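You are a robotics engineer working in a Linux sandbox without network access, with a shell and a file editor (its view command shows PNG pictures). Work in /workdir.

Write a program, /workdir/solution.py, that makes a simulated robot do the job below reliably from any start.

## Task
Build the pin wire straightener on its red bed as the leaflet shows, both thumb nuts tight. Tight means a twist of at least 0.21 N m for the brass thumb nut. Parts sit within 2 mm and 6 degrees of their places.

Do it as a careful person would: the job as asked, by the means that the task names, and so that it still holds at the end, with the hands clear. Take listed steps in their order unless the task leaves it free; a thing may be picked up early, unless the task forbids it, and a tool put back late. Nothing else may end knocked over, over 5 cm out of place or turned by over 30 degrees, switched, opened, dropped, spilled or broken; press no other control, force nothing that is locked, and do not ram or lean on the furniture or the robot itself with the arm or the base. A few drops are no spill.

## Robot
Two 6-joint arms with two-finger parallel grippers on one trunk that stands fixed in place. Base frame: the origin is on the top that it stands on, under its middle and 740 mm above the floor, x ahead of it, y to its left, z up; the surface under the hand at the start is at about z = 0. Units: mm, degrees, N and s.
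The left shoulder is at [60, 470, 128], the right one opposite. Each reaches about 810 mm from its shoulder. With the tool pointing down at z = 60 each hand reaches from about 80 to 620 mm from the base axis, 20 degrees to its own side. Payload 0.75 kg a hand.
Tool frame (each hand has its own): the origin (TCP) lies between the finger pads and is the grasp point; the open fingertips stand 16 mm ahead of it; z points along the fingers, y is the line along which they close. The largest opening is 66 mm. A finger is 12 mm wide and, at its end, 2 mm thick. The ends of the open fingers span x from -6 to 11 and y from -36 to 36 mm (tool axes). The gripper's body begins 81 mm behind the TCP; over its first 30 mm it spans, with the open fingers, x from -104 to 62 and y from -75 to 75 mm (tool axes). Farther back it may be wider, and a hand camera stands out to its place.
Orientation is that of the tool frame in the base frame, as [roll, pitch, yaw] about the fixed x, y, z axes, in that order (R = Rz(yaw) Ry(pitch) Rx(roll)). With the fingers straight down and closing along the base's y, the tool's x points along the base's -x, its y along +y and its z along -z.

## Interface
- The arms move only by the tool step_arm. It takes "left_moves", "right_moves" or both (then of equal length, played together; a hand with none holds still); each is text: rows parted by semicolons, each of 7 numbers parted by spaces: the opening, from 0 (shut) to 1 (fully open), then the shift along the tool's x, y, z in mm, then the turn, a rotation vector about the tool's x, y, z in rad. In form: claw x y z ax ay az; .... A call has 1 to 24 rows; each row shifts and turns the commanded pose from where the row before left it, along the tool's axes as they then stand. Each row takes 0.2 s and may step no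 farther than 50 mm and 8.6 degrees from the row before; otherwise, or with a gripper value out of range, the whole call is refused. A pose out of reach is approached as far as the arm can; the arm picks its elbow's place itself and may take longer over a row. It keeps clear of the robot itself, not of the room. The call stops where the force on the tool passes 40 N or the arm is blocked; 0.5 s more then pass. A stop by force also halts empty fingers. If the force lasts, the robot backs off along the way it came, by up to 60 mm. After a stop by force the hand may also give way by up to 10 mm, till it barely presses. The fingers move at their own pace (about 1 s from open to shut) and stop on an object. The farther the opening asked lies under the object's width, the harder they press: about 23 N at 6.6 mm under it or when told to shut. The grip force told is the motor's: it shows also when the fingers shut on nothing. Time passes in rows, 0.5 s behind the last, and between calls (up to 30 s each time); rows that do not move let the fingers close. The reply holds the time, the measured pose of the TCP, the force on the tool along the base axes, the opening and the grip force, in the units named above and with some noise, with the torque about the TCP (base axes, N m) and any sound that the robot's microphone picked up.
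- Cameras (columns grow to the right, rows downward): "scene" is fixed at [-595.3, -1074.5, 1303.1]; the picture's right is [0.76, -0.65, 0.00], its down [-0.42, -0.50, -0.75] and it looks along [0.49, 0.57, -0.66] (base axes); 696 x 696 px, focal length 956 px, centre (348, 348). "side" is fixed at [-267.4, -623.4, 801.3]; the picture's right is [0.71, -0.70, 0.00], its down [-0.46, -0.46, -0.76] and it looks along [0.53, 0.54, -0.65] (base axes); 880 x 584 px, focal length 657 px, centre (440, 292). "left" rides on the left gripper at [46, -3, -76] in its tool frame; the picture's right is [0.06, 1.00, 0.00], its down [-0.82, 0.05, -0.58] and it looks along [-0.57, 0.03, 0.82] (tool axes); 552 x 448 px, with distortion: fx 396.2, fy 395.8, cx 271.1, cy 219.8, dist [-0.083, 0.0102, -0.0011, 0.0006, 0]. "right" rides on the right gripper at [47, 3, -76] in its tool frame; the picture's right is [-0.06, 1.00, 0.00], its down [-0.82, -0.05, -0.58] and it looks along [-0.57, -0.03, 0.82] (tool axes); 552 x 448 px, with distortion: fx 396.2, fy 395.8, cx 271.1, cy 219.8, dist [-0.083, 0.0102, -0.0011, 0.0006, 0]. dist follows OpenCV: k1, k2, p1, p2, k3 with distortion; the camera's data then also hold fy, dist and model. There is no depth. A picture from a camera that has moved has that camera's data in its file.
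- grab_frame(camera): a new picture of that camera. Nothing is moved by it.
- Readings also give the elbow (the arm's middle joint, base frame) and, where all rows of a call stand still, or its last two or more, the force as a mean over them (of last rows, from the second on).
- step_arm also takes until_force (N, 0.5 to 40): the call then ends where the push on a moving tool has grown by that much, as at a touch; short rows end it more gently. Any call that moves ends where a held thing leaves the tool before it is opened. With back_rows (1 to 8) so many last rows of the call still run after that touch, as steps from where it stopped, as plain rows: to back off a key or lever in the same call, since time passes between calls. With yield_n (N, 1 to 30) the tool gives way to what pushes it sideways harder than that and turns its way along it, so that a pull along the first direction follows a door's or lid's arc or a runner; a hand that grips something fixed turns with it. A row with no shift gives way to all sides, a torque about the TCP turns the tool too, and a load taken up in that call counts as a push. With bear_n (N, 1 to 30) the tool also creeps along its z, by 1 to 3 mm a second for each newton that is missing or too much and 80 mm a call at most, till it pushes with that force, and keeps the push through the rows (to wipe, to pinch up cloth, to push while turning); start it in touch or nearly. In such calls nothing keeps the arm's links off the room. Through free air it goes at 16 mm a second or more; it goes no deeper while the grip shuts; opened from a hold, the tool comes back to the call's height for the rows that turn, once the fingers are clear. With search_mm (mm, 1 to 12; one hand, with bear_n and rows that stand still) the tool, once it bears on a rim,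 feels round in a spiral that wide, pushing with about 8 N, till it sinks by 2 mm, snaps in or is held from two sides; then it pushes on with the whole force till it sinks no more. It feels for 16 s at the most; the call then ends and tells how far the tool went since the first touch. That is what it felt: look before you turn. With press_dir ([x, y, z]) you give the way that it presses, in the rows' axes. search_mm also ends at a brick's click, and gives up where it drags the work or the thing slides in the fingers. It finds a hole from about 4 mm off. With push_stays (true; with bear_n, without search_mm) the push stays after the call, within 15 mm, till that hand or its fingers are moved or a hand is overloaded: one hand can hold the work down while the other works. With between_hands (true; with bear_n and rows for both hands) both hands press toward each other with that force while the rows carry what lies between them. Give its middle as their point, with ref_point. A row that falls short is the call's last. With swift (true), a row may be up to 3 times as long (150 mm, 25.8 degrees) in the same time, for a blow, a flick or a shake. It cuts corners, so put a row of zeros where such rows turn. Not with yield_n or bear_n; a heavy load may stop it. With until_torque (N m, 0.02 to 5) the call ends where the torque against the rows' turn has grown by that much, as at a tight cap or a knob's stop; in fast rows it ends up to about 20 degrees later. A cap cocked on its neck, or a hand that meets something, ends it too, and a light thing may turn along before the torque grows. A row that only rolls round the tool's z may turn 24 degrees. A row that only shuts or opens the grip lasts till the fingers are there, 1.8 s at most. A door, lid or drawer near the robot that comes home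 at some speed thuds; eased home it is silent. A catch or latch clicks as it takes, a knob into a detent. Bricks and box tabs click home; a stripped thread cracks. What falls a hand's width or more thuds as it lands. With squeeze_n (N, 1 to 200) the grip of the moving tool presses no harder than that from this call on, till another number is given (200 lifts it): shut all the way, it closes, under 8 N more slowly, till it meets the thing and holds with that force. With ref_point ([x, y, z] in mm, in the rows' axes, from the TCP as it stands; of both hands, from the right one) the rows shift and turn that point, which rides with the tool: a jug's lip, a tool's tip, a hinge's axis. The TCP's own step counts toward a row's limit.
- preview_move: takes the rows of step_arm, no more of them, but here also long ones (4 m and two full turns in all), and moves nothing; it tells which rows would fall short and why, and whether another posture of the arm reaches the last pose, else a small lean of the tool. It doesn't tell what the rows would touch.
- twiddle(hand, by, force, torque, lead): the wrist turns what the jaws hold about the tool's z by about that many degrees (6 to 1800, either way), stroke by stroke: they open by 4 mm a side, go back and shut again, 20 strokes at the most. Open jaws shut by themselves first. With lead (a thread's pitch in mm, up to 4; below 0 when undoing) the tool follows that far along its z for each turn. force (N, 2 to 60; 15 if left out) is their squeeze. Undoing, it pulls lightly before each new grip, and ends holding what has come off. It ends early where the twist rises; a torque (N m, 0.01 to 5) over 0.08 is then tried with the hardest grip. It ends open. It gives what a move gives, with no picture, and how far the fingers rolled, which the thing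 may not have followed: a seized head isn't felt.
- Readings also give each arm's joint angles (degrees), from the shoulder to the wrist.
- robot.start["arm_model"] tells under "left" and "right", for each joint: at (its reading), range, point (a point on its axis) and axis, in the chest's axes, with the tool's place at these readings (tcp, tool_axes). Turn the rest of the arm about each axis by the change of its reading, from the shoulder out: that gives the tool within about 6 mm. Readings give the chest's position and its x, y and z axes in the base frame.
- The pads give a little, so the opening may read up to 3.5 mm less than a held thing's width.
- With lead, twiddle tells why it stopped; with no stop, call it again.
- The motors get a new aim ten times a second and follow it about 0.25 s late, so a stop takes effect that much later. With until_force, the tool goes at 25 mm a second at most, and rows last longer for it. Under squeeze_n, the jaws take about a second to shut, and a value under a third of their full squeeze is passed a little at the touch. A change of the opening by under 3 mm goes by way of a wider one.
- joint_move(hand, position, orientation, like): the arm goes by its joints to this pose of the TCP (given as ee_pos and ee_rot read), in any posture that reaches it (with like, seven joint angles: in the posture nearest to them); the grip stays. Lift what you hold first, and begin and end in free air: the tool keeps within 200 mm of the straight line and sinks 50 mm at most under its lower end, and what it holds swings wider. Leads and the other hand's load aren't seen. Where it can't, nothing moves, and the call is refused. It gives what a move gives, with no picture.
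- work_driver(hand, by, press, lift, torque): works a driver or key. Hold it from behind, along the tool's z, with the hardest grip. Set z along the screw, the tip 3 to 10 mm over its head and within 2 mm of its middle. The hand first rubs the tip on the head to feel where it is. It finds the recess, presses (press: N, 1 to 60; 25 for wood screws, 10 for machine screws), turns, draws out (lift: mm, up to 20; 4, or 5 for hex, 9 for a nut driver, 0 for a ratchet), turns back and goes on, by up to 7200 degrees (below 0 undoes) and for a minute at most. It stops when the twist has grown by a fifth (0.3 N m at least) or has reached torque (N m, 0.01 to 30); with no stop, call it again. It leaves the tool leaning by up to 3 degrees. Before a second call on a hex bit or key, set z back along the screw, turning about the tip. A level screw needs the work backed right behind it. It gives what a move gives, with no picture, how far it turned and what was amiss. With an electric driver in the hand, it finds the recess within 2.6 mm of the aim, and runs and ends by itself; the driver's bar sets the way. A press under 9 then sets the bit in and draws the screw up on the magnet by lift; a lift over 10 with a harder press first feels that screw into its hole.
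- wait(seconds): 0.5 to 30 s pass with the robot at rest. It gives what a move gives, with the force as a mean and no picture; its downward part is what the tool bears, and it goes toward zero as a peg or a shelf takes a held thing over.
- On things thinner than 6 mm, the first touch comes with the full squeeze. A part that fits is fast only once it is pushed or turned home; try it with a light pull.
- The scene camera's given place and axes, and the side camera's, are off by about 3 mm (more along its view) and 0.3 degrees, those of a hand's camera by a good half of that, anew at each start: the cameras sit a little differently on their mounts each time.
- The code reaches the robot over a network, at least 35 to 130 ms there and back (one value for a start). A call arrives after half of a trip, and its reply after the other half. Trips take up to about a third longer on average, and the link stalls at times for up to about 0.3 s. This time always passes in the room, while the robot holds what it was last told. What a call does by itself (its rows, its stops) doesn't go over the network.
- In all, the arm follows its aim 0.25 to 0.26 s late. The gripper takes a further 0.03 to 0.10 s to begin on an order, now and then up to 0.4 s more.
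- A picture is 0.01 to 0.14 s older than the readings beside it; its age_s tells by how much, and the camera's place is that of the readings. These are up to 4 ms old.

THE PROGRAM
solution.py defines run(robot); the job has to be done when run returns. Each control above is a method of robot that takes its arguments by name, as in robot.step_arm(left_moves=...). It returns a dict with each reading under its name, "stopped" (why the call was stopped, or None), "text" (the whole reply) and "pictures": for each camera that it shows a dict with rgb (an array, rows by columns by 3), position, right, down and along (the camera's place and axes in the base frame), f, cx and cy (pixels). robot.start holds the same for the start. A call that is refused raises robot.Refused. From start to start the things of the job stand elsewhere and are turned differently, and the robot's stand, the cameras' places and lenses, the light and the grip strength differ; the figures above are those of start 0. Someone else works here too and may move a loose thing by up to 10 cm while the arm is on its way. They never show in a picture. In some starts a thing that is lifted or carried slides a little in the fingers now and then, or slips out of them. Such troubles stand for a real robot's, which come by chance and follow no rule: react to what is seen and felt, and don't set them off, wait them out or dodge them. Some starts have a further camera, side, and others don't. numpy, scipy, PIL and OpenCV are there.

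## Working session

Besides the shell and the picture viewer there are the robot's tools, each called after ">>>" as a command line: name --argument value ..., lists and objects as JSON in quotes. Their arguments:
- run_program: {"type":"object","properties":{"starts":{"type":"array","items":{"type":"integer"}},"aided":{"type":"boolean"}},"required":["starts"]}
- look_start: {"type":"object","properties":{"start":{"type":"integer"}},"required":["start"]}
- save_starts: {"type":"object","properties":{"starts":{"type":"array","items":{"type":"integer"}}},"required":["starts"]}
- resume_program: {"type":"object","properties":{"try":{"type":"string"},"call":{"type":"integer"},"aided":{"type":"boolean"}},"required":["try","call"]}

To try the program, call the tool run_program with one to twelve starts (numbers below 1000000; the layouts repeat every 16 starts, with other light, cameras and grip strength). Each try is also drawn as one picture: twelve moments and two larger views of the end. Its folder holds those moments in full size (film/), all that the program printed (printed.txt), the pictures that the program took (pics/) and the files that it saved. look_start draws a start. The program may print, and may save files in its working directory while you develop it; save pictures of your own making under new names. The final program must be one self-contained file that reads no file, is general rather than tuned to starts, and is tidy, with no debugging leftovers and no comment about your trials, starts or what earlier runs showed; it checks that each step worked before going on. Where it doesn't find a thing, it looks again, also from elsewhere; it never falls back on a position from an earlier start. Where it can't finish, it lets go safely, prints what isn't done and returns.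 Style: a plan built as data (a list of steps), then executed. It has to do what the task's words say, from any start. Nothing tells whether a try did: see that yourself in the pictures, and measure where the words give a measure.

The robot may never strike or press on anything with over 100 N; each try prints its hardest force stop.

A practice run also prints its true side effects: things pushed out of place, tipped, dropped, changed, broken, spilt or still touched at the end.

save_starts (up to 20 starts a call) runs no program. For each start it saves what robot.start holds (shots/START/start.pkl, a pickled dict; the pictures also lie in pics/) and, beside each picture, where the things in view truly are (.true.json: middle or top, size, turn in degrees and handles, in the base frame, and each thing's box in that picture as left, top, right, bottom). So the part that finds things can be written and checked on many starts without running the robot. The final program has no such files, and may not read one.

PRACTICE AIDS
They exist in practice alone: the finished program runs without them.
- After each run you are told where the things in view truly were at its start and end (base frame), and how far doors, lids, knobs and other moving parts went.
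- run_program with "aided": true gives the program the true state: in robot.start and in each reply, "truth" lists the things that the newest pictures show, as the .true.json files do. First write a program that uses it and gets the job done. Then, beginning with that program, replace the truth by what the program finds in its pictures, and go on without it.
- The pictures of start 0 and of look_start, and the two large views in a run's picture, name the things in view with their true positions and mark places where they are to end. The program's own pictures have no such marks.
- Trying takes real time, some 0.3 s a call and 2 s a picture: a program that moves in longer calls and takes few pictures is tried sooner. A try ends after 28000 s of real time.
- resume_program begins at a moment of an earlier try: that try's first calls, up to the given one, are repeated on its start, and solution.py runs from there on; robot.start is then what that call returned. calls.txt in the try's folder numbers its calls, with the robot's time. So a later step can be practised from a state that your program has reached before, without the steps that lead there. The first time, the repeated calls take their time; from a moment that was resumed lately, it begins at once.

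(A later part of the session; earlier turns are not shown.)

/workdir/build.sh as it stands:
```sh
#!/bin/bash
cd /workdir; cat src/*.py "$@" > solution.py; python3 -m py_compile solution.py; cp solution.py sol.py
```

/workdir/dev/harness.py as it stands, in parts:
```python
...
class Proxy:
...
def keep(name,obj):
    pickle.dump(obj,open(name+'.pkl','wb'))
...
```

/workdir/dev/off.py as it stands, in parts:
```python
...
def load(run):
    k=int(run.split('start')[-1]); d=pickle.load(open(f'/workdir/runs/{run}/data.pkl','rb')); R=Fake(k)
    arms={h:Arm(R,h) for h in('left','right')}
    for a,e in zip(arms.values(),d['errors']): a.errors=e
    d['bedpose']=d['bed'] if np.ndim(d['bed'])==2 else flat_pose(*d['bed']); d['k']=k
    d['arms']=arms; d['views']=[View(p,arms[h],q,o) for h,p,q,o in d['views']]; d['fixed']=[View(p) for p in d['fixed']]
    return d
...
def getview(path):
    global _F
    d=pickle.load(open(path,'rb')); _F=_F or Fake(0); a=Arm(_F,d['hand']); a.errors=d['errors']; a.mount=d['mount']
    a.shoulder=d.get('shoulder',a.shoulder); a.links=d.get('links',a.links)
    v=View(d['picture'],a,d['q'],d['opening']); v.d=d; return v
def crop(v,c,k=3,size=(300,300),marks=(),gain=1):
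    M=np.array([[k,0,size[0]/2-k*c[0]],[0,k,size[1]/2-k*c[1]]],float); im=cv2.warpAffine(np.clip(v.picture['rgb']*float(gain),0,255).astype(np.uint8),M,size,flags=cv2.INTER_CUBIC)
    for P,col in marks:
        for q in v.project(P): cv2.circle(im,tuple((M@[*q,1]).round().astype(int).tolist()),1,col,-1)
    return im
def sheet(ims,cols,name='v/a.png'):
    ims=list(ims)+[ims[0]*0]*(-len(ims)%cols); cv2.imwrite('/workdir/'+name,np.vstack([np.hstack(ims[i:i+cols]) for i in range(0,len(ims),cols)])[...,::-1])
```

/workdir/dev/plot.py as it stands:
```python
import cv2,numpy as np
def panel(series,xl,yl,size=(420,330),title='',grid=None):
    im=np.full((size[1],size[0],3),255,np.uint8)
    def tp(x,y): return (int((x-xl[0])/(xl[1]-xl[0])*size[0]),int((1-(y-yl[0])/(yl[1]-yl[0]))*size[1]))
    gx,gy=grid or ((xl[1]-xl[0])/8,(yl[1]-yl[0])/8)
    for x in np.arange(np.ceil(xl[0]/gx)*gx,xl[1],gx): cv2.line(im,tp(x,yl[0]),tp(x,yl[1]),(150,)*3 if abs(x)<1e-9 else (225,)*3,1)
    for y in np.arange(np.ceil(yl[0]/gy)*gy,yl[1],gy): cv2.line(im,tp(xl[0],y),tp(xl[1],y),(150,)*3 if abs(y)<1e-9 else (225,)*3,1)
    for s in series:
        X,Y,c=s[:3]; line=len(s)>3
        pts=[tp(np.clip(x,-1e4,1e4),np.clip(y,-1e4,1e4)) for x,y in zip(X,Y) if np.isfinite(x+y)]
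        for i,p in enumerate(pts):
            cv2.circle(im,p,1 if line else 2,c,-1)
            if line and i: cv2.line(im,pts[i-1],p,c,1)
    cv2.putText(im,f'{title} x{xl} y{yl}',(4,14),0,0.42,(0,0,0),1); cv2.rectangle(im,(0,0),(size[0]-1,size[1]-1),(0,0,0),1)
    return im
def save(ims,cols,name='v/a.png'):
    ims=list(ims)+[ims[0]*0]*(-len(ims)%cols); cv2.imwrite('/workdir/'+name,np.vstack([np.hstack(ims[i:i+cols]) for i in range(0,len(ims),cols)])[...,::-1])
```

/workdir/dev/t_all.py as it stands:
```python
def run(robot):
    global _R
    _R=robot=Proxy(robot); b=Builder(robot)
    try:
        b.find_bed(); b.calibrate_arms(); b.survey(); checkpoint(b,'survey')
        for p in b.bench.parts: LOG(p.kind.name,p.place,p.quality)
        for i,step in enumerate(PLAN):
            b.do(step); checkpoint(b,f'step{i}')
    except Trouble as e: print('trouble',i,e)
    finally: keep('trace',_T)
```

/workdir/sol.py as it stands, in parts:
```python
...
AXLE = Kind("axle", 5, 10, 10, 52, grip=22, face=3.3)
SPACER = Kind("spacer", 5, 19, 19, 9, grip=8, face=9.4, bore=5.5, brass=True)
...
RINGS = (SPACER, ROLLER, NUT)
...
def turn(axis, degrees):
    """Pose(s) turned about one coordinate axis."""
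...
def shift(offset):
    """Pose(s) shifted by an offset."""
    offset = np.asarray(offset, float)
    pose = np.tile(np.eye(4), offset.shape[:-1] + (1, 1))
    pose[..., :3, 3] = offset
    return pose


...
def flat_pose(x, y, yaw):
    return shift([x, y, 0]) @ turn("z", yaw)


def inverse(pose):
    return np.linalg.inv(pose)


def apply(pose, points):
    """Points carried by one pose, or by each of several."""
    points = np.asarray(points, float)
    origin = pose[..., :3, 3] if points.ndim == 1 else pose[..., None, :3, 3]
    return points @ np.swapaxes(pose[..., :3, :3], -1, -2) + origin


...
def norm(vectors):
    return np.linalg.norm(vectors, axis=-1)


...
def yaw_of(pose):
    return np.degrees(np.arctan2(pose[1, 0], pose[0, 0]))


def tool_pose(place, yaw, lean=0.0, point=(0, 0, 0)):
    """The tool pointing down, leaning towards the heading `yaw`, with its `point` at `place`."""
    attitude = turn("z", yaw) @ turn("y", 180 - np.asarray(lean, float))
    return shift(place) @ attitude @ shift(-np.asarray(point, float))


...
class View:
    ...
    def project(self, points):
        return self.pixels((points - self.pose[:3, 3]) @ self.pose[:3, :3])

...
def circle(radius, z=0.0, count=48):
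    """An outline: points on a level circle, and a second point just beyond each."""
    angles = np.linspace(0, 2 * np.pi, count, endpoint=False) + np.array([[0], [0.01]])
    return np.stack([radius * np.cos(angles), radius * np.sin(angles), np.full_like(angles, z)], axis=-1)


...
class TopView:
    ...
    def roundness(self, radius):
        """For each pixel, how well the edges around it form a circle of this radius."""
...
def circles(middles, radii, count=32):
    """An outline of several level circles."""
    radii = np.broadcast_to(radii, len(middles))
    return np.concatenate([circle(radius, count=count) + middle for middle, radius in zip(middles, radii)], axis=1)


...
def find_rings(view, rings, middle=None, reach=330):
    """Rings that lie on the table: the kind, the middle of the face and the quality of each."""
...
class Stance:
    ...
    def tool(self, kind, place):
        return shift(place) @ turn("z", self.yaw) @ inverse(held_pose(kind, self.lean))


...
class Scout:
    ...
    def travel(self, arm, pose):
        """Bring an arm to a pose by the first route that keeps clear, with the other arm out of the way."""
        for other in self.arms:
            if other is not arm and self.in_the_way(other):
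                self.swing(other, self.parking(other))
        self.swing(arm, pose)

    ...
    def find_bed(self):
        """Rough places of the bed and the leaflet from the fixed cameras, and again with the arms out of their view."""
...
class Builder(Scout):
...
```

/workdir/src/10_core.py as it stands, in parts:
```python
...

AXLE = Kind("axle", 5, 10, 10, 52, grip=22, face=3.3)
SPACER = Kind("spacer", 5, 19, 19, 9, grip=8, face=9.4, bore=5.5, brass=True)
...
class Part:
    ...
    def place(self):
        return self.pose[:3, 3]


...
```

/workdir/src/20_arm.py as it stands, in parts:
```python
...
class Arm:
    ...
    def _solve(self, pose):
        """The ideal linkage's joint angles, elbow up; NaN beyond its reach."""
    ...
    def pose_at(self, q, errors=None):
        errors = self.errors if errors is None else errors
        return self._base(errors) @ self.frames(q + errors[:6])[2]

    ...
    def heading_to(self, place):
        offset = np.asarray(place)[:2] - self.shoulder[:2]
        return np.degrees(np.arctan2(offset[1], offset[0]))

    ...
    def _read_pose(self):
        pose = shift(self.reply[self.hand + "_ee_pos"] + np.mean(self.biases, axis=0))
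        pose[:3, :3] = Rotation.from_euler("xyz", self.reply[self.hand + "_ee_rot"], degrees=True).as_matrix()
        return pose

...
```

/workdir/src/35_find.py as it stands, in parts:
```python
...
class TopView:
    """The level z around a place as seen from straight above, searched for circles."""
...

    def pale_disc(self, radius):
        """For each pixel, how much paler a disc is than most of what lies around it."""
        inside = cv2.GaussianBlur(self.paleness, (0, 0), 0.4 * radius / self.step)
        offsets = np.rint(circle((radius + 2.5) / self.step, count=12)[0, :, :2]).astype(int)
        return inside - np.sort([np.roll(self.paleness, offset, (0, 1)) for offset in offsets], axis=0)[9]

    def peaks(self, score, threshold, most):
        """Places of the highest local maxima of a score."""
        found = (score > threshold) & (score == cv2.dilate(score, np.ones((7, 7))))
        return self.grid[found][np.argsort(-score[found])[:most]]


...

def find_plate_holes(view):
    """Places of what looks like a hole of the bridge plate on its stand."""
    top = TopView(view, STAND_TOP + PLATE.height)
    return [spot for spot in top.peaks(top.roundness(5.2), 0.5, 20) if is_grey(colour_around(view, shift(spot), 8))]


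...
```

View /workdir/v/a.png

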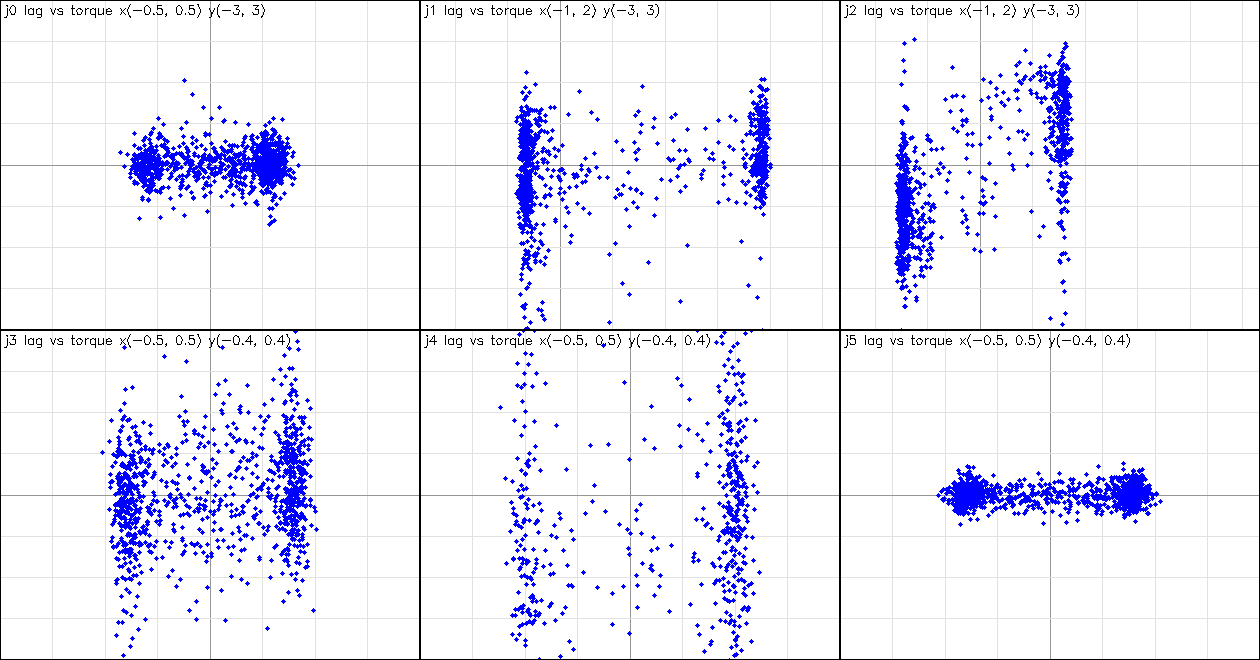

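```bash
cd /workdir; cat > dev/t_ik.py <<'E'
def run(robot):
    global _R
    _R=robot=Proxy(robot); b=Builder(robot); b.find_bed(); a=b.arms[0]; OUT=[]
    def raw(rows):
        a.reply=robot.step_arm(left_moves=';'.join('1 '+' '.join(f'{v:.6f}' for v in r) for r in rows)); a.q=a._solve(a._read_pose()); return a.q.copy()
    for P,lean in(((330,-60,130),10),((300,120,130),0)):
        yaw=a.heading_to(P)
        for name,d in(('out',(-1,0,0)),('down',(0,0,1)),('side',(0,1,0))):
            for mode in('plain','wig'):
                d=np.array(d,float); b.travel(a,tool_pose(np.array(P,float),yaw,lean)@shift(-d*22))
                raw([[*(d*5),0,0,0]]*4); Q=[raw([[*(d*1),0,0,0]]*3)]; w=np.radians(1.2)
                for i in range(16):
                    Q.append(raw([[*(d*0.4),0,0,0]] if mode=='plain' else [[*(d*0.4),0,0,w],[0,0,0,0,0,-2*w],[0,0,0,0,0,w]]))
                T=a.pose_at(np.array(Q)); OUT.append((P,name,mode,np.array(Q),(inverse(T[0])@T)[:,:3,3]))
    keep('ik',OUT)
E
./build.sh dev/harness.py dev/t_ik.py
```

```text
(no output)
```

>>> run_program --starts '[2]'

```text
start 2: the program ran to its end; ended at 236 s after 232 calls; force stops 0; side effects: none; picture: runs/010_start2/film.png
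truly, at the start (base frame, mm): roller axle middle [380.0, 424.0, 34.0], turned -90.0 degrees; brass spacer middle [256.0, 493.0, 5.0], turned -143.0 degrees; grooved roller middle [262.0, 201.0, 9.0], turned -12.0 degrees; roller axle middle [380.0, 382.0, 34.0], turned -90.0 degrees; brass spacer middle [458.0, 102.0, 5.0], turned 75.0 degrees; grooved roller middle [279.0, -152.0, 9.0], turned 108.0 degrees; roller axle middle [380.0, 340.0, 34.0], turned -90.0 degrees; brass spacer middle [251.0, -41.0, 5.0], turned -76.0 degrees; grooved roller middle [241.0, -311.0, 9.0], turned 168.0 degrees; roller axle middle [380.0, 298.0, 34.0], turned -90.0 degrees; brass spacer middle [459.0, 47.0, 5.0], turned -143.0 degrees; grooved roller middle [181.0, -13.0, 9.0], turned 26.0 degrees; roller axle middle [380.0, 256.0, 34.0], turned -90.0 degrees; brass spacer middle [108.0, 204.0, 5.0], turned -74.0 degrees; grooved roller middle [305.0, -219.0, 9.0], turned -86.0 degrees; black bridge plate middle [400.0, -230.0, 21.0], turned -90.0 degrees
truly, at the end (base frame, mm): roller axle middle [380.0, 424.0, 34.0], turned -90.0 degrees; brass spacer middle [256.0, 493.0, 5.0], turned -143.0 degrees; grooved roller middle [262.0, 201.0, 9.0], turned -12.0 degrees; roller axle middle [380.0, 382.0, 34.0], turned -90.0 degrees; brass spacer middle [458.0, 102.0, 5.0], turned 75.0 degrees; grooved roller middle [279.0, -152.0, 9.0], turned 108.0 degrees; roller axle middle [380.0, 340.0, 34.0], turned -90.0 degrees; brass spacer middle [251.0, -41.0, 5.0], turned -76.0 degrees; grooved roller middle [241.0, -311.0, 9.0], turned 168.0 degrees; roller axle middle [380.0, 298.0, 34.0], turned -90.0 degrees; brass spacer middle [459.0, 47.0, 5.0], turned -143.0 degrees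; grooved roller middle [181.0, -13.0, 9.0], turned 26.0 degrees; roller axle middle [380.0, 256.0, 34.0], turned -90.0 degrees; brass spacer middle [108.0, 204.0, 5.0], turned -74.0 degrees; grooved roller middle [305.0, -219.0, 9.0], turned -86.0 degrees; black bridge plate middle [400.0, -230.0, 21.0], turned -90.0 degrees
```

```bash
cd /workdir; cat > /tmp/a.py <<'E'
import sys; sys.path.insert(0,'/workdir/dev'); from off import *
from plot import *
O=pickle.load(open(sorted(glob.glob('runs/*/ik.pkl'))[-1],'rb')); ims=[]
for P,name,mode,Q,X in O:
    i=np.arange(len(X)); X=X*[-1,1,1]
    ims.append(panel([(i,X[:,k],c,1) for k,c in enumerate([(255,0,0),(0,160,0),(0,0,255)])]+[(i,i*.4,(150,150,150),1)],(0,17),(-2,8),(270,260),f'{P[1]} {name} {mode}',(1,1)))
save(ims,6)
E
python3 /tmp/a.py
```

```text
(no output)
```

View /workdir/v/a.png

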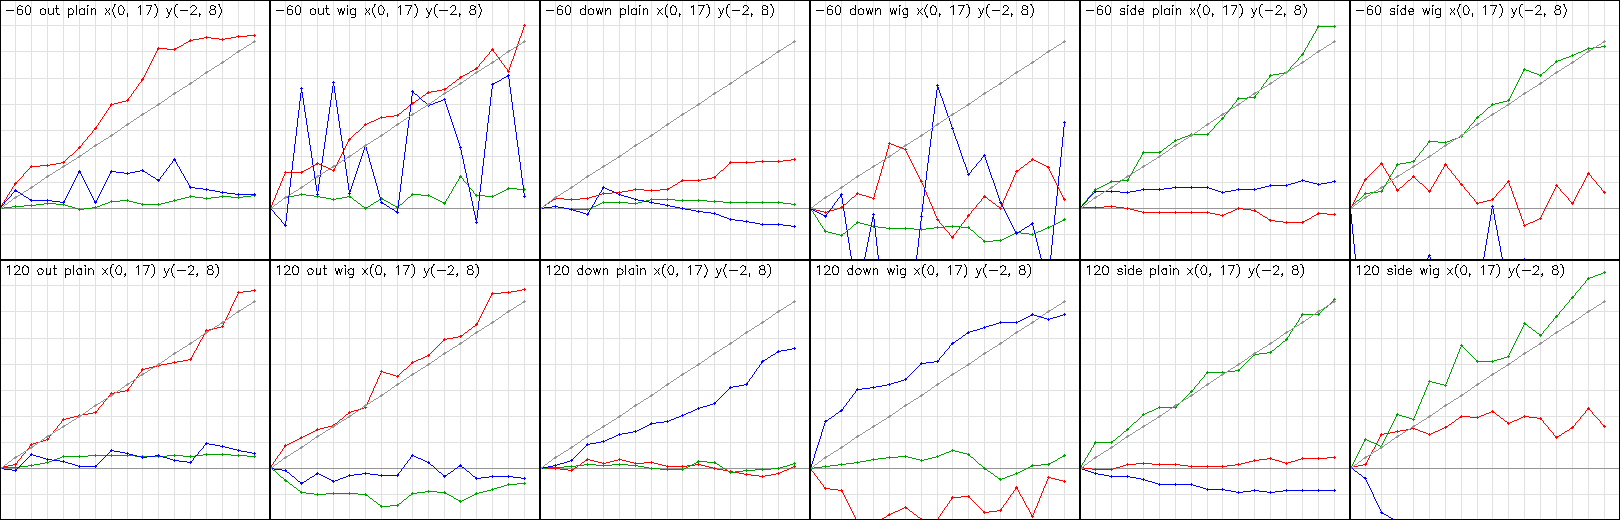

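```bash
cd /workdir; cat > /tmp/a.py <<'E'
import sys; sys.path.insert(0,'/workdir/dev'); from off import *
from plot import *
O=pickle.load(open(sorted(glob.glob('runs/*/ik.pkl'))[-1],'rb')); ims=[]
for P,name,mode,Q,X in O:
    i=np.arange(len(X)); D=Q-Q[0]
    ims.append(panel([(i,D[:,k],c,1) for k,c in enumerate([(0,0,0),(255,0,0),(0,160,0),(0,200,200),(0,0,255),(255,0,255)])],(0,17),(-2,2),(270,300),f'{P[1]} {name} {mode}',(1,.5)))
save(ims,6); print(O[0][3][0],O[6][3][0])
E
python3 /tmp/a.py; grep -c . runs/010_start2/calls.txt; sed -n '30,34p' runs/010_start2/calls.txt | cut -c1-250
```

```text
[-63.17  61.32  20.     0.18  88.98   0.13] [-54.86  24.21  79.2   -0.23  75.19   0.9 ]
232
30 31.6 s step_arm
31 32.7 s step_arm
32 33.9 s step_arm
33 35.0 s step_arm
34 36.2 s step_arm
```

View /workdir/v/a.png

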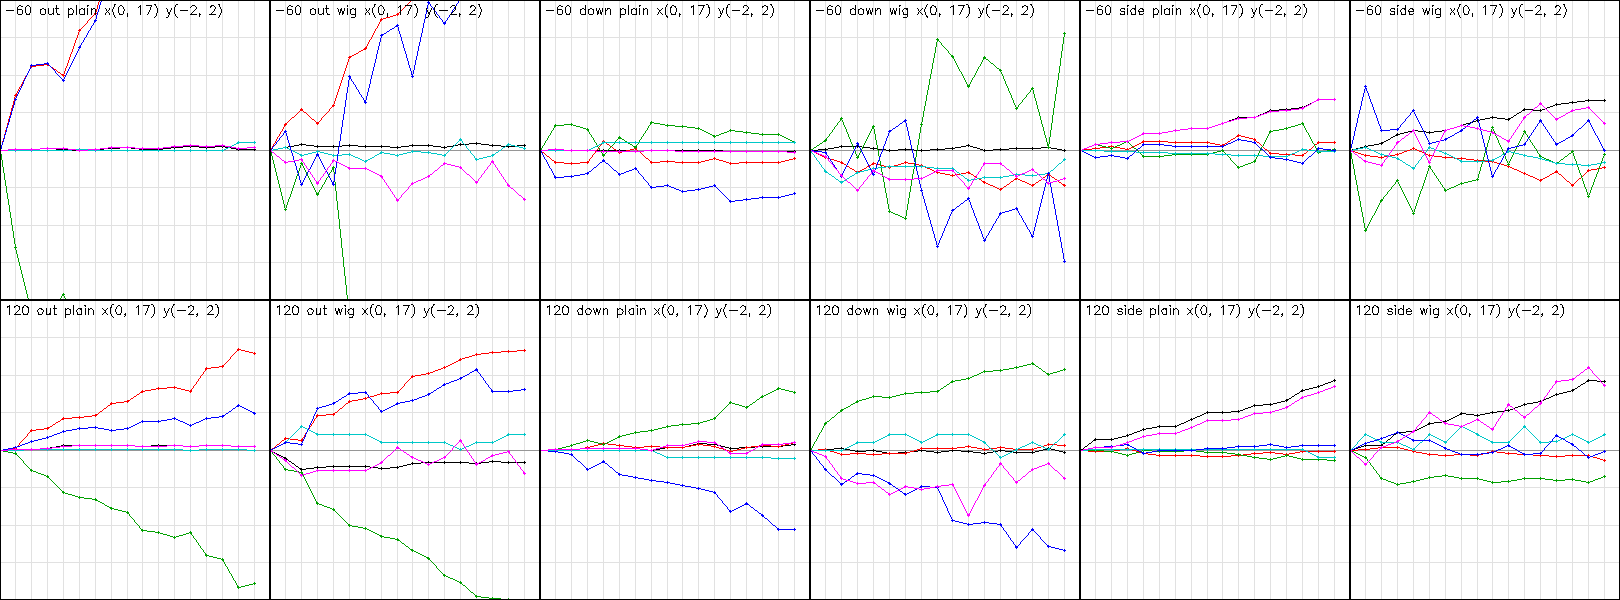

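```bash
cd /workdir; cat > /tmp/a.py <<'E'
import sys; sys.path.insert(0,'/workdir/dev'); from off import *
first=True
for r in sorted(glob.glob('runs/009_*')):
  for f in sorted(glob.glob(r+'/view_*')):
    tag=f.split('/')[-1][10:-4]
    if tag.split('_')[0] not in('look','shut','hover','aim'): continue
    v=getview(f); d=v.d; kind=AXLE if 'axle' in tag else SPACER
    P=d['part'] if 'part' in d else v.tool@d['held']; c=apply(P,[0,0,-kind.height/2])
    t=min((t for t in d['truth'] if kind.name in t['name']),key=lambda t:norm(t['centre']-c),default=None)
    if first: print(t); first=False
    if t is None: continue
    e=(t['centre']-c); 
    if tag.startswith('look'): print('\n',r[-7:],f.split('/')[-1][5:9],kind.name[:2],end=' ')
    print(np.round(turn('z',-yaw_of(v.tool)+180)[:3,:3]@e,1),end=' ')
E
python3 /tmp/a.py
```

```text
{'name': 'roller axle', 'centre': [330.0, 206.0, 34.0], 'size': [10.0, 10.0, 52.0], 'yaw': -90.0, 'tilt': 0, 'foot_top_z': [8.0, 60.0]}

 _start0 0131 ax [3.4 1.1 0. ] [ 3.4 -2.1 -0.2] [-1.3  3.1 -0.2] [-1.1  2.9 -0.6] 
 _start0 0174 ax [4.4 0.7 0. ] [ 4.3 -1.8  0. ] [ 3.  -2.2 -0.4] [ 3.3 -1.6  0.2] 
 _start0 0213 ax [4.7 0.7 0. ] [ 4.5 -2.3 -0.1] [ 4.  -1.7 -0.1] [ 3.8 -1.8 -0.7] 
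 _start0 0256 ax [4.9 0.9 0. ] [ 4.7 -2.3  0.1] [ 4.6 -1.5 -0.7] [ 3.5 -1.6 -0.8] 
 _start0 0303 ax [5.4 0.4 0. ] [ 5.1 -2.4  0. ] [ 4.5 -2.3 -0.5] [ 4.6 -2.1 -0.1] 
 _start0 0355 sp [-0.3  3.6  0.5] [0.2 3.5 0.4] [ 2.8 -2.6 -0. ] [ 3.  -2.2  0.1] 
 _start0 0401 sp [ 2.9 -0.3  0.5] [ 2.2 -0.9  0.5] [ 2.8 -1.8  0.3] [ 2.8 -1.8 -0.5] 
 _start0 0449 sp [2.4 0.7 0.5] [2.3 0.4 0.5] [ 2.8 -2.  -0.8] [ 2.8 -2.1 -0.7] 
 _start0 0491 sp [3.  0.6 0.5] 
 _start1 0118 ax [1.3 1.2 0. ] [ 1.  -0.   0.1] [ 0.3 -2.1  0.1] [ 0.2 -1.5  0.4] 
 _start1 0163 ax [1.2 2.3 0. ] [ 1.3  0.2 -0.1] [-0.  -1.3  0. ] [-0.1 -1.5  0.7] 
 _start1 0204 ax [1.9 2.7 0. ] [2.  0.5 0.1] [0.6 1.6 0.2] [0.9 0.9 0. ] 
 _start1 0249 ax [2.5 2.5 0. ] [ 2.3 -0.4 -0. ] [ 0.6 -1.3 -0. ] [ 1.5 -1.1 -0.1] 
 _start1 0287 ax [2.6 2.5 0. ] [ 2.5 -0.7 -0.1] [ 1.  -1.1 -0.2] [ 1.  -0.9  0.4] 
 _start1 0333 sp [0.2 0.8 0.5] 
 start15 0107 ax [3.7 0.9 0. ] [ 3.9 -0.1 -0.1] [ 3.6  0.2 -0.4] [ 3.6  0.2 -0.2] 
 start15 0158 ax [2.2 2.8 0. ] [ 2.2 -0.5 -0.2] [1.5 1.  0.3] [2.7 0.6 0.2] 
 start15 0202 ax [2.  2.9 0. ] [ 2.6  0.1 -0.2] [2.1 0.5 0.3] [1.5 0.5 0.4] 
 start15 0241 ax [2.5 2.3 0. ] [ 1.7 -0.6  0.2] [ 2.1  0.5 -0.2] [2.2 0.6 0.3] 
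 start15 0285 ax [2.4 2.2 0. ] [ 2.5 -0.8 -0.1] [1.9 0.2 0.1] [1.7 0.8 0.1] 
 start15 0332 sp [-0.  -1.5  0.5] [-0.3 -1.5  0.6] [ 1.  -1.9 -0.5] [ 0.4 -1.3  0.3] 
 _start3 0122 ax [-1.7  0.1  0. ] [-0.6 -1.1  0.3] [ 1.8 -2.1  0.8] [ 1.1 -1.9  0.3] 
 _start3 0166 ax [-0.6 -0.   0. ] [-1.1 -3.4  0.4] [ 0.4 -2.3  0.8] [ 0.5 -3.1 -0. ] 
 _start4 0170 ax [-6.9  2.   0. ] [-5.3 -0.2 -0.2] [-2.7 -3.2  0.4] [-2.9 -3.   0.7] 
 _start9 0122 ax [ 3.4 -3.   0. ] [ 3.5 -4.1 -0.1] [ 4.2 -3.7  0.3] [ 3.8 -3.9 -0.2] 
```

```bash
cd /workdir; cat >> dev/off.py <<'E'
def true_bed(k):
    k%=16; dy={2:50,5:100,13:200}.get(k,0 if k in(0,4,9,15) else -50)
    return None if 0 else flat_pose(280 if k in(0,1,6,7,8,11) else 330,10+dy,0)
E
cat > /tmp/a.py <<'E'
import sys; sys.path.insert(0,'/workdir/dev'); from off import *
for r in sorted(glob.glob('runs/009_*')):
  k=int(r.split('start')[1]); bed=getview(sorted(glob.glob(r+'/view_*hover*'))[0]).d['bed']; G=true_bed(k)@inverse(bed); print('\n',r,bed[:2,3],yaw_of(bed),end='')
  for f in sorted(glob.glob(r+'/view_*')):
    tag=f.split('/')[-1][10:-4]
    if tag.split('_')[0] not in('look','shut','hover','aim','stall'): continue
    v=getview(f); d=v.d; kind=AXLE if 'axle' in tag else SPACER
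    P=d['part'] if 'part' in d else v.tool@d['held']; c=apply(G@P,[0,0,-kind.height/2])
    t=min((t for t in d['truth'] if kind.name in t['name']),key=lambda t:norm(t['centre']-c),default=None)
    if t is None: continue
    e=(t['centre']-c); 
    if tag.startswith('look'): print('\n',f.split('/')[-1][5:9],kind.name[:2],end=' ')
    print(tag[:2],' '.join(f'{x:4.1f}' for x in turn('z',-yaw_of(v.tool)+180)[:3,:3]@e),f"t{t['tilt']}",end=' | ')
E
python3 /tmp/a.py
```

```text
 runs/009_start0 [280.5   13.02] 0.4409960191407829
 0131 ax lo  0.3  2.8  0.0 t0 | sh  0.3 -0.3 -0.2 t1 | ho -0.5 -0.1 -0.2 t1 | ai -0.4 -0.3 -0.6 t1 | 
 0174 ax lo  1.1  2.3  0.0 t0 | sh  1.0 -0.3  0.0 t1 | ho  0.6 -0.4 -0.4 t1 | ai  0.9  0.2  0.2 t0 | 
 0213 ax lo  1.3  2.5  0.0 t0 | sh  1.2 -0.5 -0.1 t1 | ho  1.3  0.0 -0.1 t1 | ai  1.0 -0.1 -0.7 t1 | st  0.2 -0.1 -0.0 t4 | 
 0256 ax lo  1.6  2.9  0.0 t0 | sh  1.4 -0.3  0.1 t1 | ho  2.0 -0.1 -0.7 t1 | ai  0.9 -0.2 -0.8 t1 | st  0.9  0.3  0.2 t0 | 
 0303 ax lo  2.1  2.8  0.0 t0 | sh  1.8 -0.1  0.0 t1 | ho  1.8 -0.6 -0.5 t0 | ai  2.0 -0.4 -0.1 t0 | st  1.8  0.3  2.4 t4 | 
 0355 sp lo -0.4  0.1  0.5 t0 | sh  0.1  0.0  0.4 t0 | ho  0.2 -0.5 -0.0 t1 | ai  0.5 -0.1  0.1 t0 | 
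 0401 sp lo  0.7  0.3  0.5 t0 | sh -0.0 -0.3  0.5 t0 | ho  0.4  0.0  0.3 t0 | ai  0.5  0.0 -0.5 t0 | 
 0449 sp lo  0.9 -0.6  0.5 t0 | sh  0.8 -0.8  0.5 t0 | ho  0.1 -0.4 -0.8 t1 | ai  0.1 -0.4 -0.7 t0 | 
 0491 sp lo  0.0  0.5  0.5 t0 | 
 runs/009_start1 [281.22 -39.38] 0.34070915804563967
 0118 ax lo  0.5  1.6  0.0 t0 | sh  0.1  0.4  0.1 t2 | ho  0.2 -0.4  0.1 t2 | ai  0.1  0.2  0.4 t3 | st -0.2 -0.2 -0.2 t1 | 
 0163 ax lo  0.4  2.8  0.0 t0 | sh  0.5  0.6 -0.1 t1 | ho  0.1  0.2  0.0 t1 | ai -0.1 -0.0  0.7 t1 | 
 0204 ax lo  0.9  3.0  0.0 t0 | sh  1.1  0.9  0.1 t1 | ho -0.1  0.4  0.2 t1 | ai  0.2 -0.4  0.0 t1 | 
 0249 ax lo  1.4  2.8  0.0 t0 | sh  1.3 -0.1 -0.0 t1 | ho  0.5 -0.0 -0.0 t1 | ai  1.4  0.0 -0.1 t1 | 
 0287 ax lo  1.4  2.8  0.0 t0 | sh  1.2 -0.4 -0.1 t0 | ho  0.8  0.0 -0.2 t1 | ai  0.8  0.3  0.4 t1 | st  0.8  0.3  0.2 t1 | 
 0333 sp lo  0.5  0.2  0.5 t0 | 
 runs/009_start15 [328.75  10.42] -0.21942035552150954
 0107 ax lo  3.2  0.9  0.0 t0 | sh  3.4 -0.0 -0.1 t1 | ho  2.5 -0.9 -0.4 t1 | ai  2.5 -0.9 -0.2 t0 | st  2.3 -1.4  0.0 t0 | 
 0158 ax lo  1.8  2.8  0.0 t0 | sh  1.7 -0.5 -0.2 t1 | ho  0.4  0.1  0.3 t1 | ai  1.6 -0.3  0.2 t0 | 
 0202 ax lo  1.7  3.0  0.0 t0 | sh  2.3  0.3 -0.2 t1 | ho  1.2 -0.4  0.3 t2 | ai  0.5 -0.4  0.4 t1 | 
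 0241 ax lo  2.3  2.5  0.0 t0 | sh  1.6 -0.4  0.2 t1 | ho  1.1 -0.3 -0.2 t1 | ai  1.2 -0.1  0.3 t1 | 
 0285 ax lo  2.5  2.5  0.0 t0 | sh  2.5 -0.5 -0.1 t1 | ho  1.0 -0.4  0.1 t0 | ai  0.8  0.2  0.1 t0 | 
 0332 sp lo  0.3 -0.2  0.5 t0 | sh  0.1 -0.2  0.6 t0 | ho  0.3 -0.5 -0.5 t1 | ai -0.2  0.1  0.3 t1 | 
 runs/009_start3 [332.32 -39.4 ] 0.14728257168157285
 0122 ax lo -0.3  1.5  0.0 t0 | sh  0.8  0.3  0.3 t1 | ho  2.4  0.4  0.8 t2 | ai  1.8  0.5  0.3 t1 | 
 0166 ax lo -0.3  1.8  0.0 t0 | sh -0.9 -1.6  0.4 t1 | ho  0.8  0.1  0.8 t1 | ai  0.9 -0.7 -0.0 t1 | st  0.5 -0.4  0.4 t1 | 
 runs/009_start4 [335.93   6.69] -0.2652630038923989
 0170 ax lo  0.8  1.3  0.0 t0 | sh  2.3 -0.9 -0.2 t1 | ho  3.0  0.1  0.4 t1 | ai  2.9  0.3  0.7 t0 | st  3.2  0.1  0.8 t0 | 
 runs/009_start9 [332.32  13.23] 0.3430007056395093
 0122 ax lo  3.1  0.6  0.0 t0 | sh  3.3 -0.4 -0.1 t0 | ho  2.7  0.3  0.3 t1 | ai  2.2  0.1 -0.2 t0 | st  2.6 -0.4  0.0 t1 | 
```

```bash
cd /workdir; cat > /tmp/a.py <<'E'
import sys; sys.path.insert(0,'/workdir/dev'); from off import *
A=[];B=[];C=[]
for r in sorted(glob.glob('runs/009_*')):
    v=getview(sorted(glob.glob(r+'/view_*look_axle*'))[0]); c=v.project(v.d['part'][:3,3]); A.append(crop(v,c-[0,20],3,(260,300)))
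    v=getview(sorted(glob.glob(r+'/view_*lift_axle*'))[0]); c=v.project(apply(v.tool@v.d['held'],[0,0,-20])); B.append(crop(v,c,2.2,(260,420)))
    v=getview(sorted(glob.glob(r+'/view_*hover_axle*'))[0]); c=v.project(apply(v.tool@v.d['held'],[0,0,-20])); C.append(crop(v,c,2.2,(260,420)))
cv2.imwrite('v/a.png',np.vstack([np.hstack(x) for x in(A,B,C)])[...,::-1])
E
python3 /tmp/a.py
```

```text
(no output)
```

View /workdir/v/a.png

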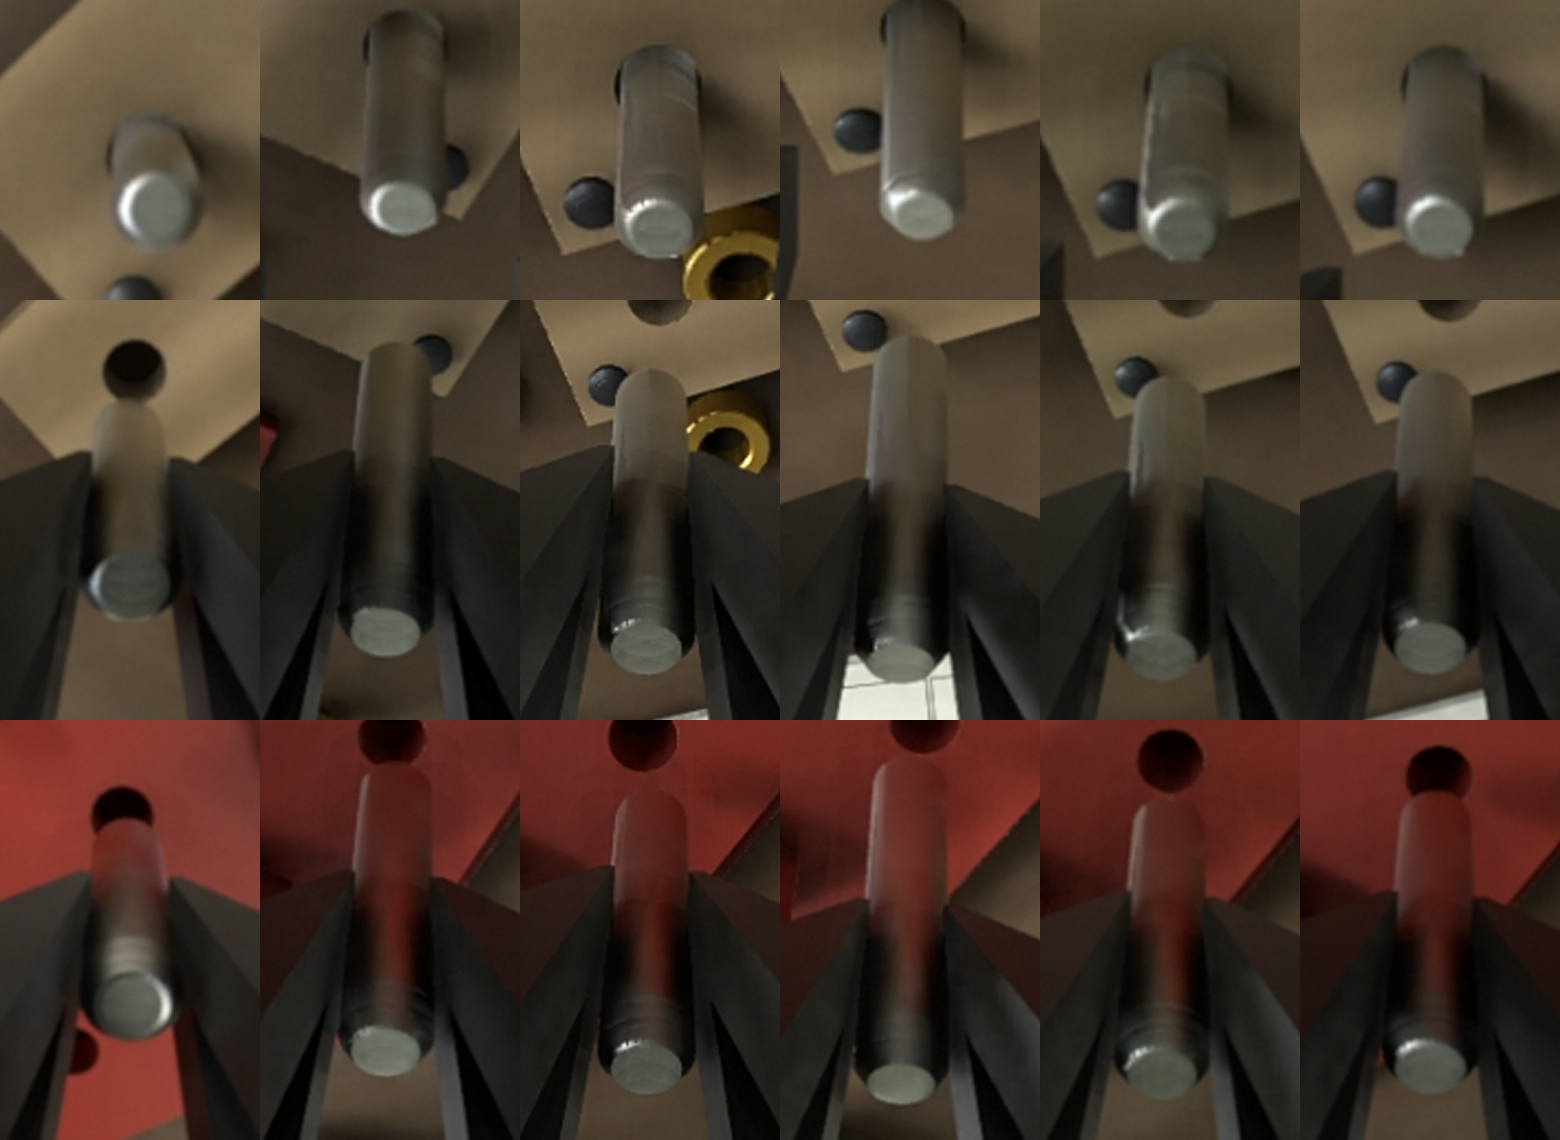

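```bash
cd /workdir; python3 - <<'E'
s=open('src/35_find.py').read()
i=s.index('    def pale_disc'); j=s.index('    def peaks(self')
s=s[:i]+'''    def pale_disc(self, radius):
        """For each pixel, how much paler most of a disc is than most of what lies around it."""
        def around(distance):
            offsets = np.rint(circle(distance / self.step, count=12)[0, :, :2]).astype(int)
            return np.sort([np.roll(self.paleness, offset, (0, 1)) for offset in offsets], axis=0)

        return around(radius - 1.3)[2] - around(radius + 2.3)[8]

'''+s[j:]
i=s.index('def find_plate_holes')
s=s[:i]+'''def find_axle_top(view, place, reach):
    """The middle of the axle's top face that is nearest to a place, on its level, or None."""
    top = TopView(view, place[2], place, reach + 10, 0.6)
    peaks = [peak for peak in top.peaks(top.pale_disc(AXLE.face), 0.12, 8) if norm(peak - place) < reach]
    if not peaks:
        return None
    # The rim's highlight is cut off at the face's own shade, so that it doesn't pull the middle aside.
    top = TopView(view, place[2], peaks[0], 10, 0.2)
    spokes = norm(top.grid - peaks[0])
    shade = np.median(top.paleness[spokes < 2])
    kernel = (np.clip((AXLE.face - spokes) / 0.4, -1, 1) * (spokes < AXLE.face * 2 ** 0.5))[20:-20, 20:-20]
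    score = cv2.filter2D(np.clip(top.paleness - shade, -0.5, -0.05), -1, kernel - (kernel != 0) * kernel[kernel != 0].mean())
    return top.grid[spokes < 3][score[spokes < 3].argmax()]


'''+s[i:]
open('src/35_find.py','w').write(s)
s=open('src/10_core.py').read().replace('face=3.3','face=3.7'); open('src/10_core.py','w').write(s)
E
./build.sh dev/harness.py dev/t_all.py; cat > /tmp/a.py <<'E'
import sys; sys.path.insert(0,'/workdir/dev'); from off import *
ims=[]
for r in sorted(glob.glob('runs/009_*')):
  k=int(r.split('start')[1]); bed=getview(sorted(glob.glob(r+'/view_*hover*'))[0]).d['bed']; G=true_bed(k)@inverse(bed)
  for f in sorted(glob.glob(r+'/view_*axle*')):
    tag=f.split('/')[-1][10:-4]
    if tag.split('_')[0] not in('look','open','shut','lift','hover','aim'): continue
    v=getview(f); d=v.d
    P=(d['part'] if 'part' in d else v.tool@d['held'])[:3,3]; p=find_axle_top(v,P,15)
    if tag.startswith('look'): print('\n',r[-3:],end=' ')
    if p is None: print('None',end=' | '); continue
    c=apply(G,p); t=min((t for t in d['truth'] if 'axle' in t['name']),key=lambda t:norm(t['centre']-c))
    e=t['centre']-c
    if tag[:2] in('lo','op'): print(tag[:2],' '.join(f'{x:4.1f}' for x in (turn('z',-yaw_of(v.tool)+180)[:3,:3]@e)[:2]),end=' | ')
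    else: print(tag[:2],' '.join(f'{x:4.1f}' for x in apply(inverse(v.tool),p)),end=' | ')
    if tag[:2] in('lo','ho') and len(ims)<40: ims.append(crop(v,v.project(p),3,(150,150),[(circle(3.7,count=16)[0]+p,(0,255,0))]))
sheet(ims,10)
E
python3 /tmp/a.py; tail -3 runs/009_start1/out.txt | cut -c1-200
```

```text
 rt0 lo  0.7  0.7 | op  3.8  9.1 | sh  5.3 -0.8 -6.8 | li  5.6 -0.8 -6.8 | ho  5.8  0.3 -6.8 | ai  5.9  0.5 -6.8 | 
 rt0 lo  0.5  1.2 | op  0.8  0.3 | sh  1.1 -1.0 -8.3 | li  1.4 -1.0 -8.3 | ho  1.2 -1.0 -8.3 | ai  1.3 -0.7 -8.3 | 
 rt0 lo  0.7  1.3 | op -3.2 11.5 | sh  2.5 -0.9 -7.3 | li  2.7 -1.0 -7.3 | ho  2.4 -0.9 -7.3 | ai  2.4 -0.9 -7.3 | 
 rt0 lo  1.1  0.8 | op -0.1 11.1 | sh  2.2 -1.4 -7.4 | li  2.7 -1.0 -7.4 | ho  2.3 -0.9 -7.4 | ai  2.3 -0.9 -7.4 | 
 rt0 lo  1.3  1.4 | op  0.8  0.4 | sh  2.1 -1.9 -8.6 | li  1.6 -1.4 -8.6 | ho  1.3 -1.0 -8.6 | ai  1.3 -1.0 -8.6 | 
 rt1 lo  0.8  0.9 | op  0.7  0.5 | sh -1.8 -0.3 -4.9 | li -1.6 -0.3 -4.9 | ho -1.6 -0.3 -4.9 | ai -1.6 -0.3 -4.9 | 
 rt1 lo  0.3  0.8 | op  0.6  0.2 | sh  3.6 -0.7 -6.3 | li  3.6 -0.7 -6.3 | ho  3.6 -0.5 -6.3 | ai  3.6 -0.5 -6.3 | 
 rt1 lo  0.6  0.7 | None | sh  2.6 -1.5 -6.6 | li  4.6 -0.9 -6.4 | ho  9.9 -0.4 -6.0 | ai  8.5 -0.0 -6.1 | 
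 rt1 lo  1.1  0.6 | op -3.5 12.4 | sh  3.0 -1.2 -7.6 | li  3.1 -1.0 -7.6 | ho  2.8 -0.5 -7.6 | ai  2.8 -0.5 -7.6 | 
 rt1 lo  1.1  0.8 | op -0.1 10.9 | sh  2.6 -1.2 -8.3 | li  2.4 -1.1 -8.3 | ho  2.4 -0.5 -8.3 | ai  2.5 -0.6 -8.3 | 
 t15 lo  0.9  0.1 | op  1.1  0.0 | sh -3.7 -0.3 -6.1 | li -3.7 -0.3 -6.1 | ho -3.3 -0.3 -6.2 | ai -3.3 -0.3 -6.2 | 
 t15 lo  1.0  0.9 | op -5.8 13.2 | sh  2.0 -0.8 -6.5 | li  3.1 -0.9 -6.5 | ho  2.2 -0.6 -6.5 | ai  2.1 -0.5 -6.5 | 
 t15 lo  1.3  1.4 | op -0.1  9.3 | sh  1.6 -0.9 -8.3 | li  1.9 -1.1 -8.3 | ho  1.6 -0.7 -8.3 | ai  1.6 -0.7 -8.3 | 
 t15 lo  1.9  0.4 | op  1.6  9.6 | sh  1.5 -0.7 -6.7 | li  1.9 -0.9 -6.7 | ho  1.7 -0.7 -6.7 | ai -11.1 -3.4 -6.7 | 
 t15 lo  1.7  1.2 | op  1.6  0.4 | sh  2.4 -1.1 -7.8 | li  3.4 -0.5 -7.8 | ho  2.3 -0.5 -7.8 | ai  2.3 -0.5 -7.8 | 
 rt3 lo -1.1  0.3 | op -1.4  0.6 | sh -3.6 -0.9 -2.2 | li  1.1 -1.0 -3.9 | ho -3.7 -0.6 -2.2 | ai -3.8 -0.7 -2.1 | 
 rt3 lo -0.9  0.1 | op -0.9 -0.7 | sh -1.2 -0.8 -5.6 | li  3.3 -1.6 -6.5 | ho -1.4 -0.8 -5.6 | ai -1.3 -0.8 -5.6 | 
 rt4 lo -2.1  0.4 | op -1.9 -0.2 | sh -2.8 -0.7 -4.4 | li -0.4 -1.1 -4.8 | ho -1.8 -0.8 -4.6 | ai -2.0 -0.9 -4.5 | 
 rt9 lo  1.3 -0.1 | op  1.0  0.0 | sh -2.0  0.2 -4.2 | li -2.0  0.2 -4.2 | ho -1.5  0.1 -4.3 | ai -1.5  0.1 -4.3 | [329 425] STEP spacer at (17.5, -56) [192.7   62.56   9.  ] [('right', np.float64(0.0), np.float64(75.0), np.float64(6.1)), ('right', np.float64(0.0), np.float64(60.34070915804564), np.float64(7.4))]
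[329 425]   swing left [300.2 440.  260. ] 0 0.0 18.7
[330 429]   swing right [193.48  65.46  72.5 ] 0 0.0 25.0
```

View /workdir/v/a.png

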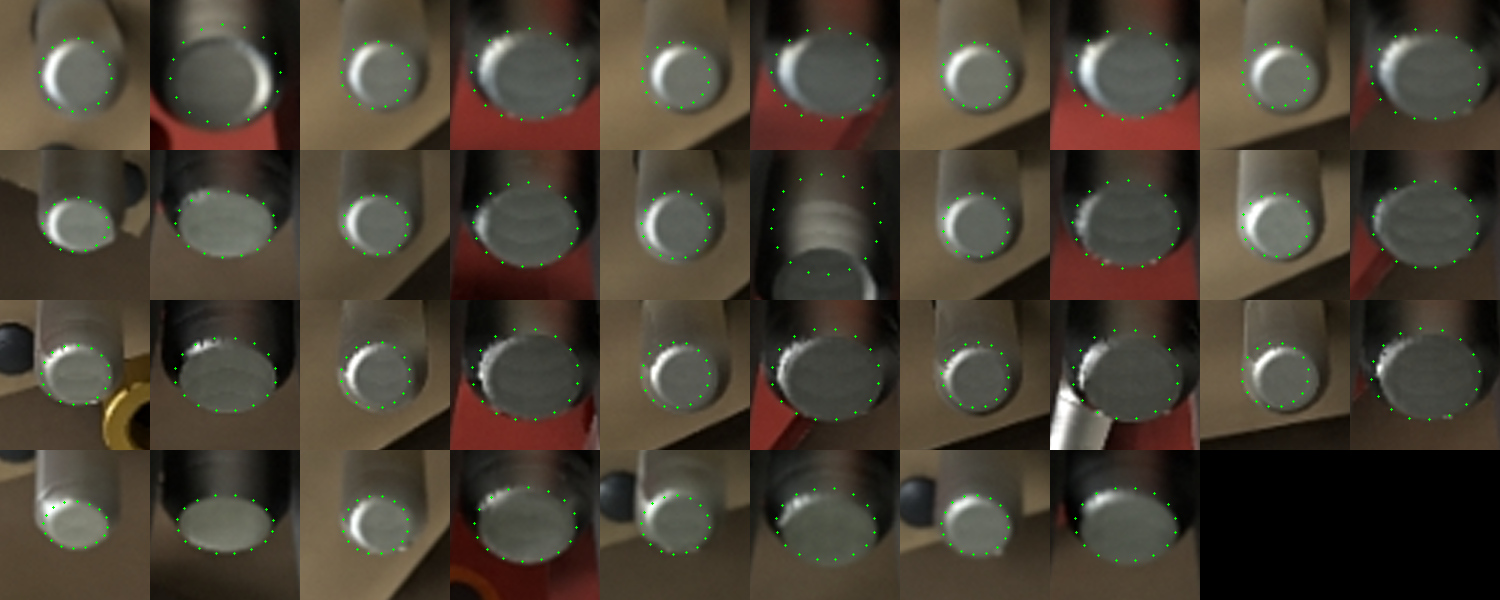

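```bash
cd /workdir; cat > /tmp/a.py <<'E'
import sys; sys.path.insert(0,'/workdir/dev'); from off import *
fs=['runs/009_start1/view_0333_look_spacer.pkl']+sorted(glob.glob('runs/009_start0/view_*spacer*'))[:8]+sorted(glob.glob('runs/009_start0/view_*spacer*'))[-1:]
ims=[]
for f in fs:
    v=getview(f); d=v.d; P=d['part'] if 'part' in d else v.tool@d['held']
    ims.append(crop(v,[276,170],1.25,(320,400),[(apply(P,circles(np.zeros((2,3)),[9.4,5.5],12)[0]),(0,255,0))]))
sheet(ims,5); print([f.split('/')[-1][5:-11] for f in fs])
v=getview(fs[0]); P=v.d['part']; print(find_rings(v,RINGS,P[:3,3],110)); top=TopView(v,13,P[:3,3],110); print(np.minimum(top.roundness(9.4),top.roundness(5.5)+.1).max()); top=TopView(v,9,P[:3,3],110); print(np.minimum(top.roundness(9.4),top.roundness(5.5)+.1).max())
E
python3 /tmp/a.py
```

```text
['0333_look', '0355_look', '0361_open', '0365_shut', '0368_lift', '0371_hover', '0382_aim', '0394_down', '0398_done', '0498_open']
[(Kind(name='spacer', count=5, width=19, length=19, height=9, grip=8, face=9.4, bore=5.5, brass=True), array([217.11, 169.61,   9.  ]), np.float64(0.9910714285714286))]
0.9159232
0.91540205
```

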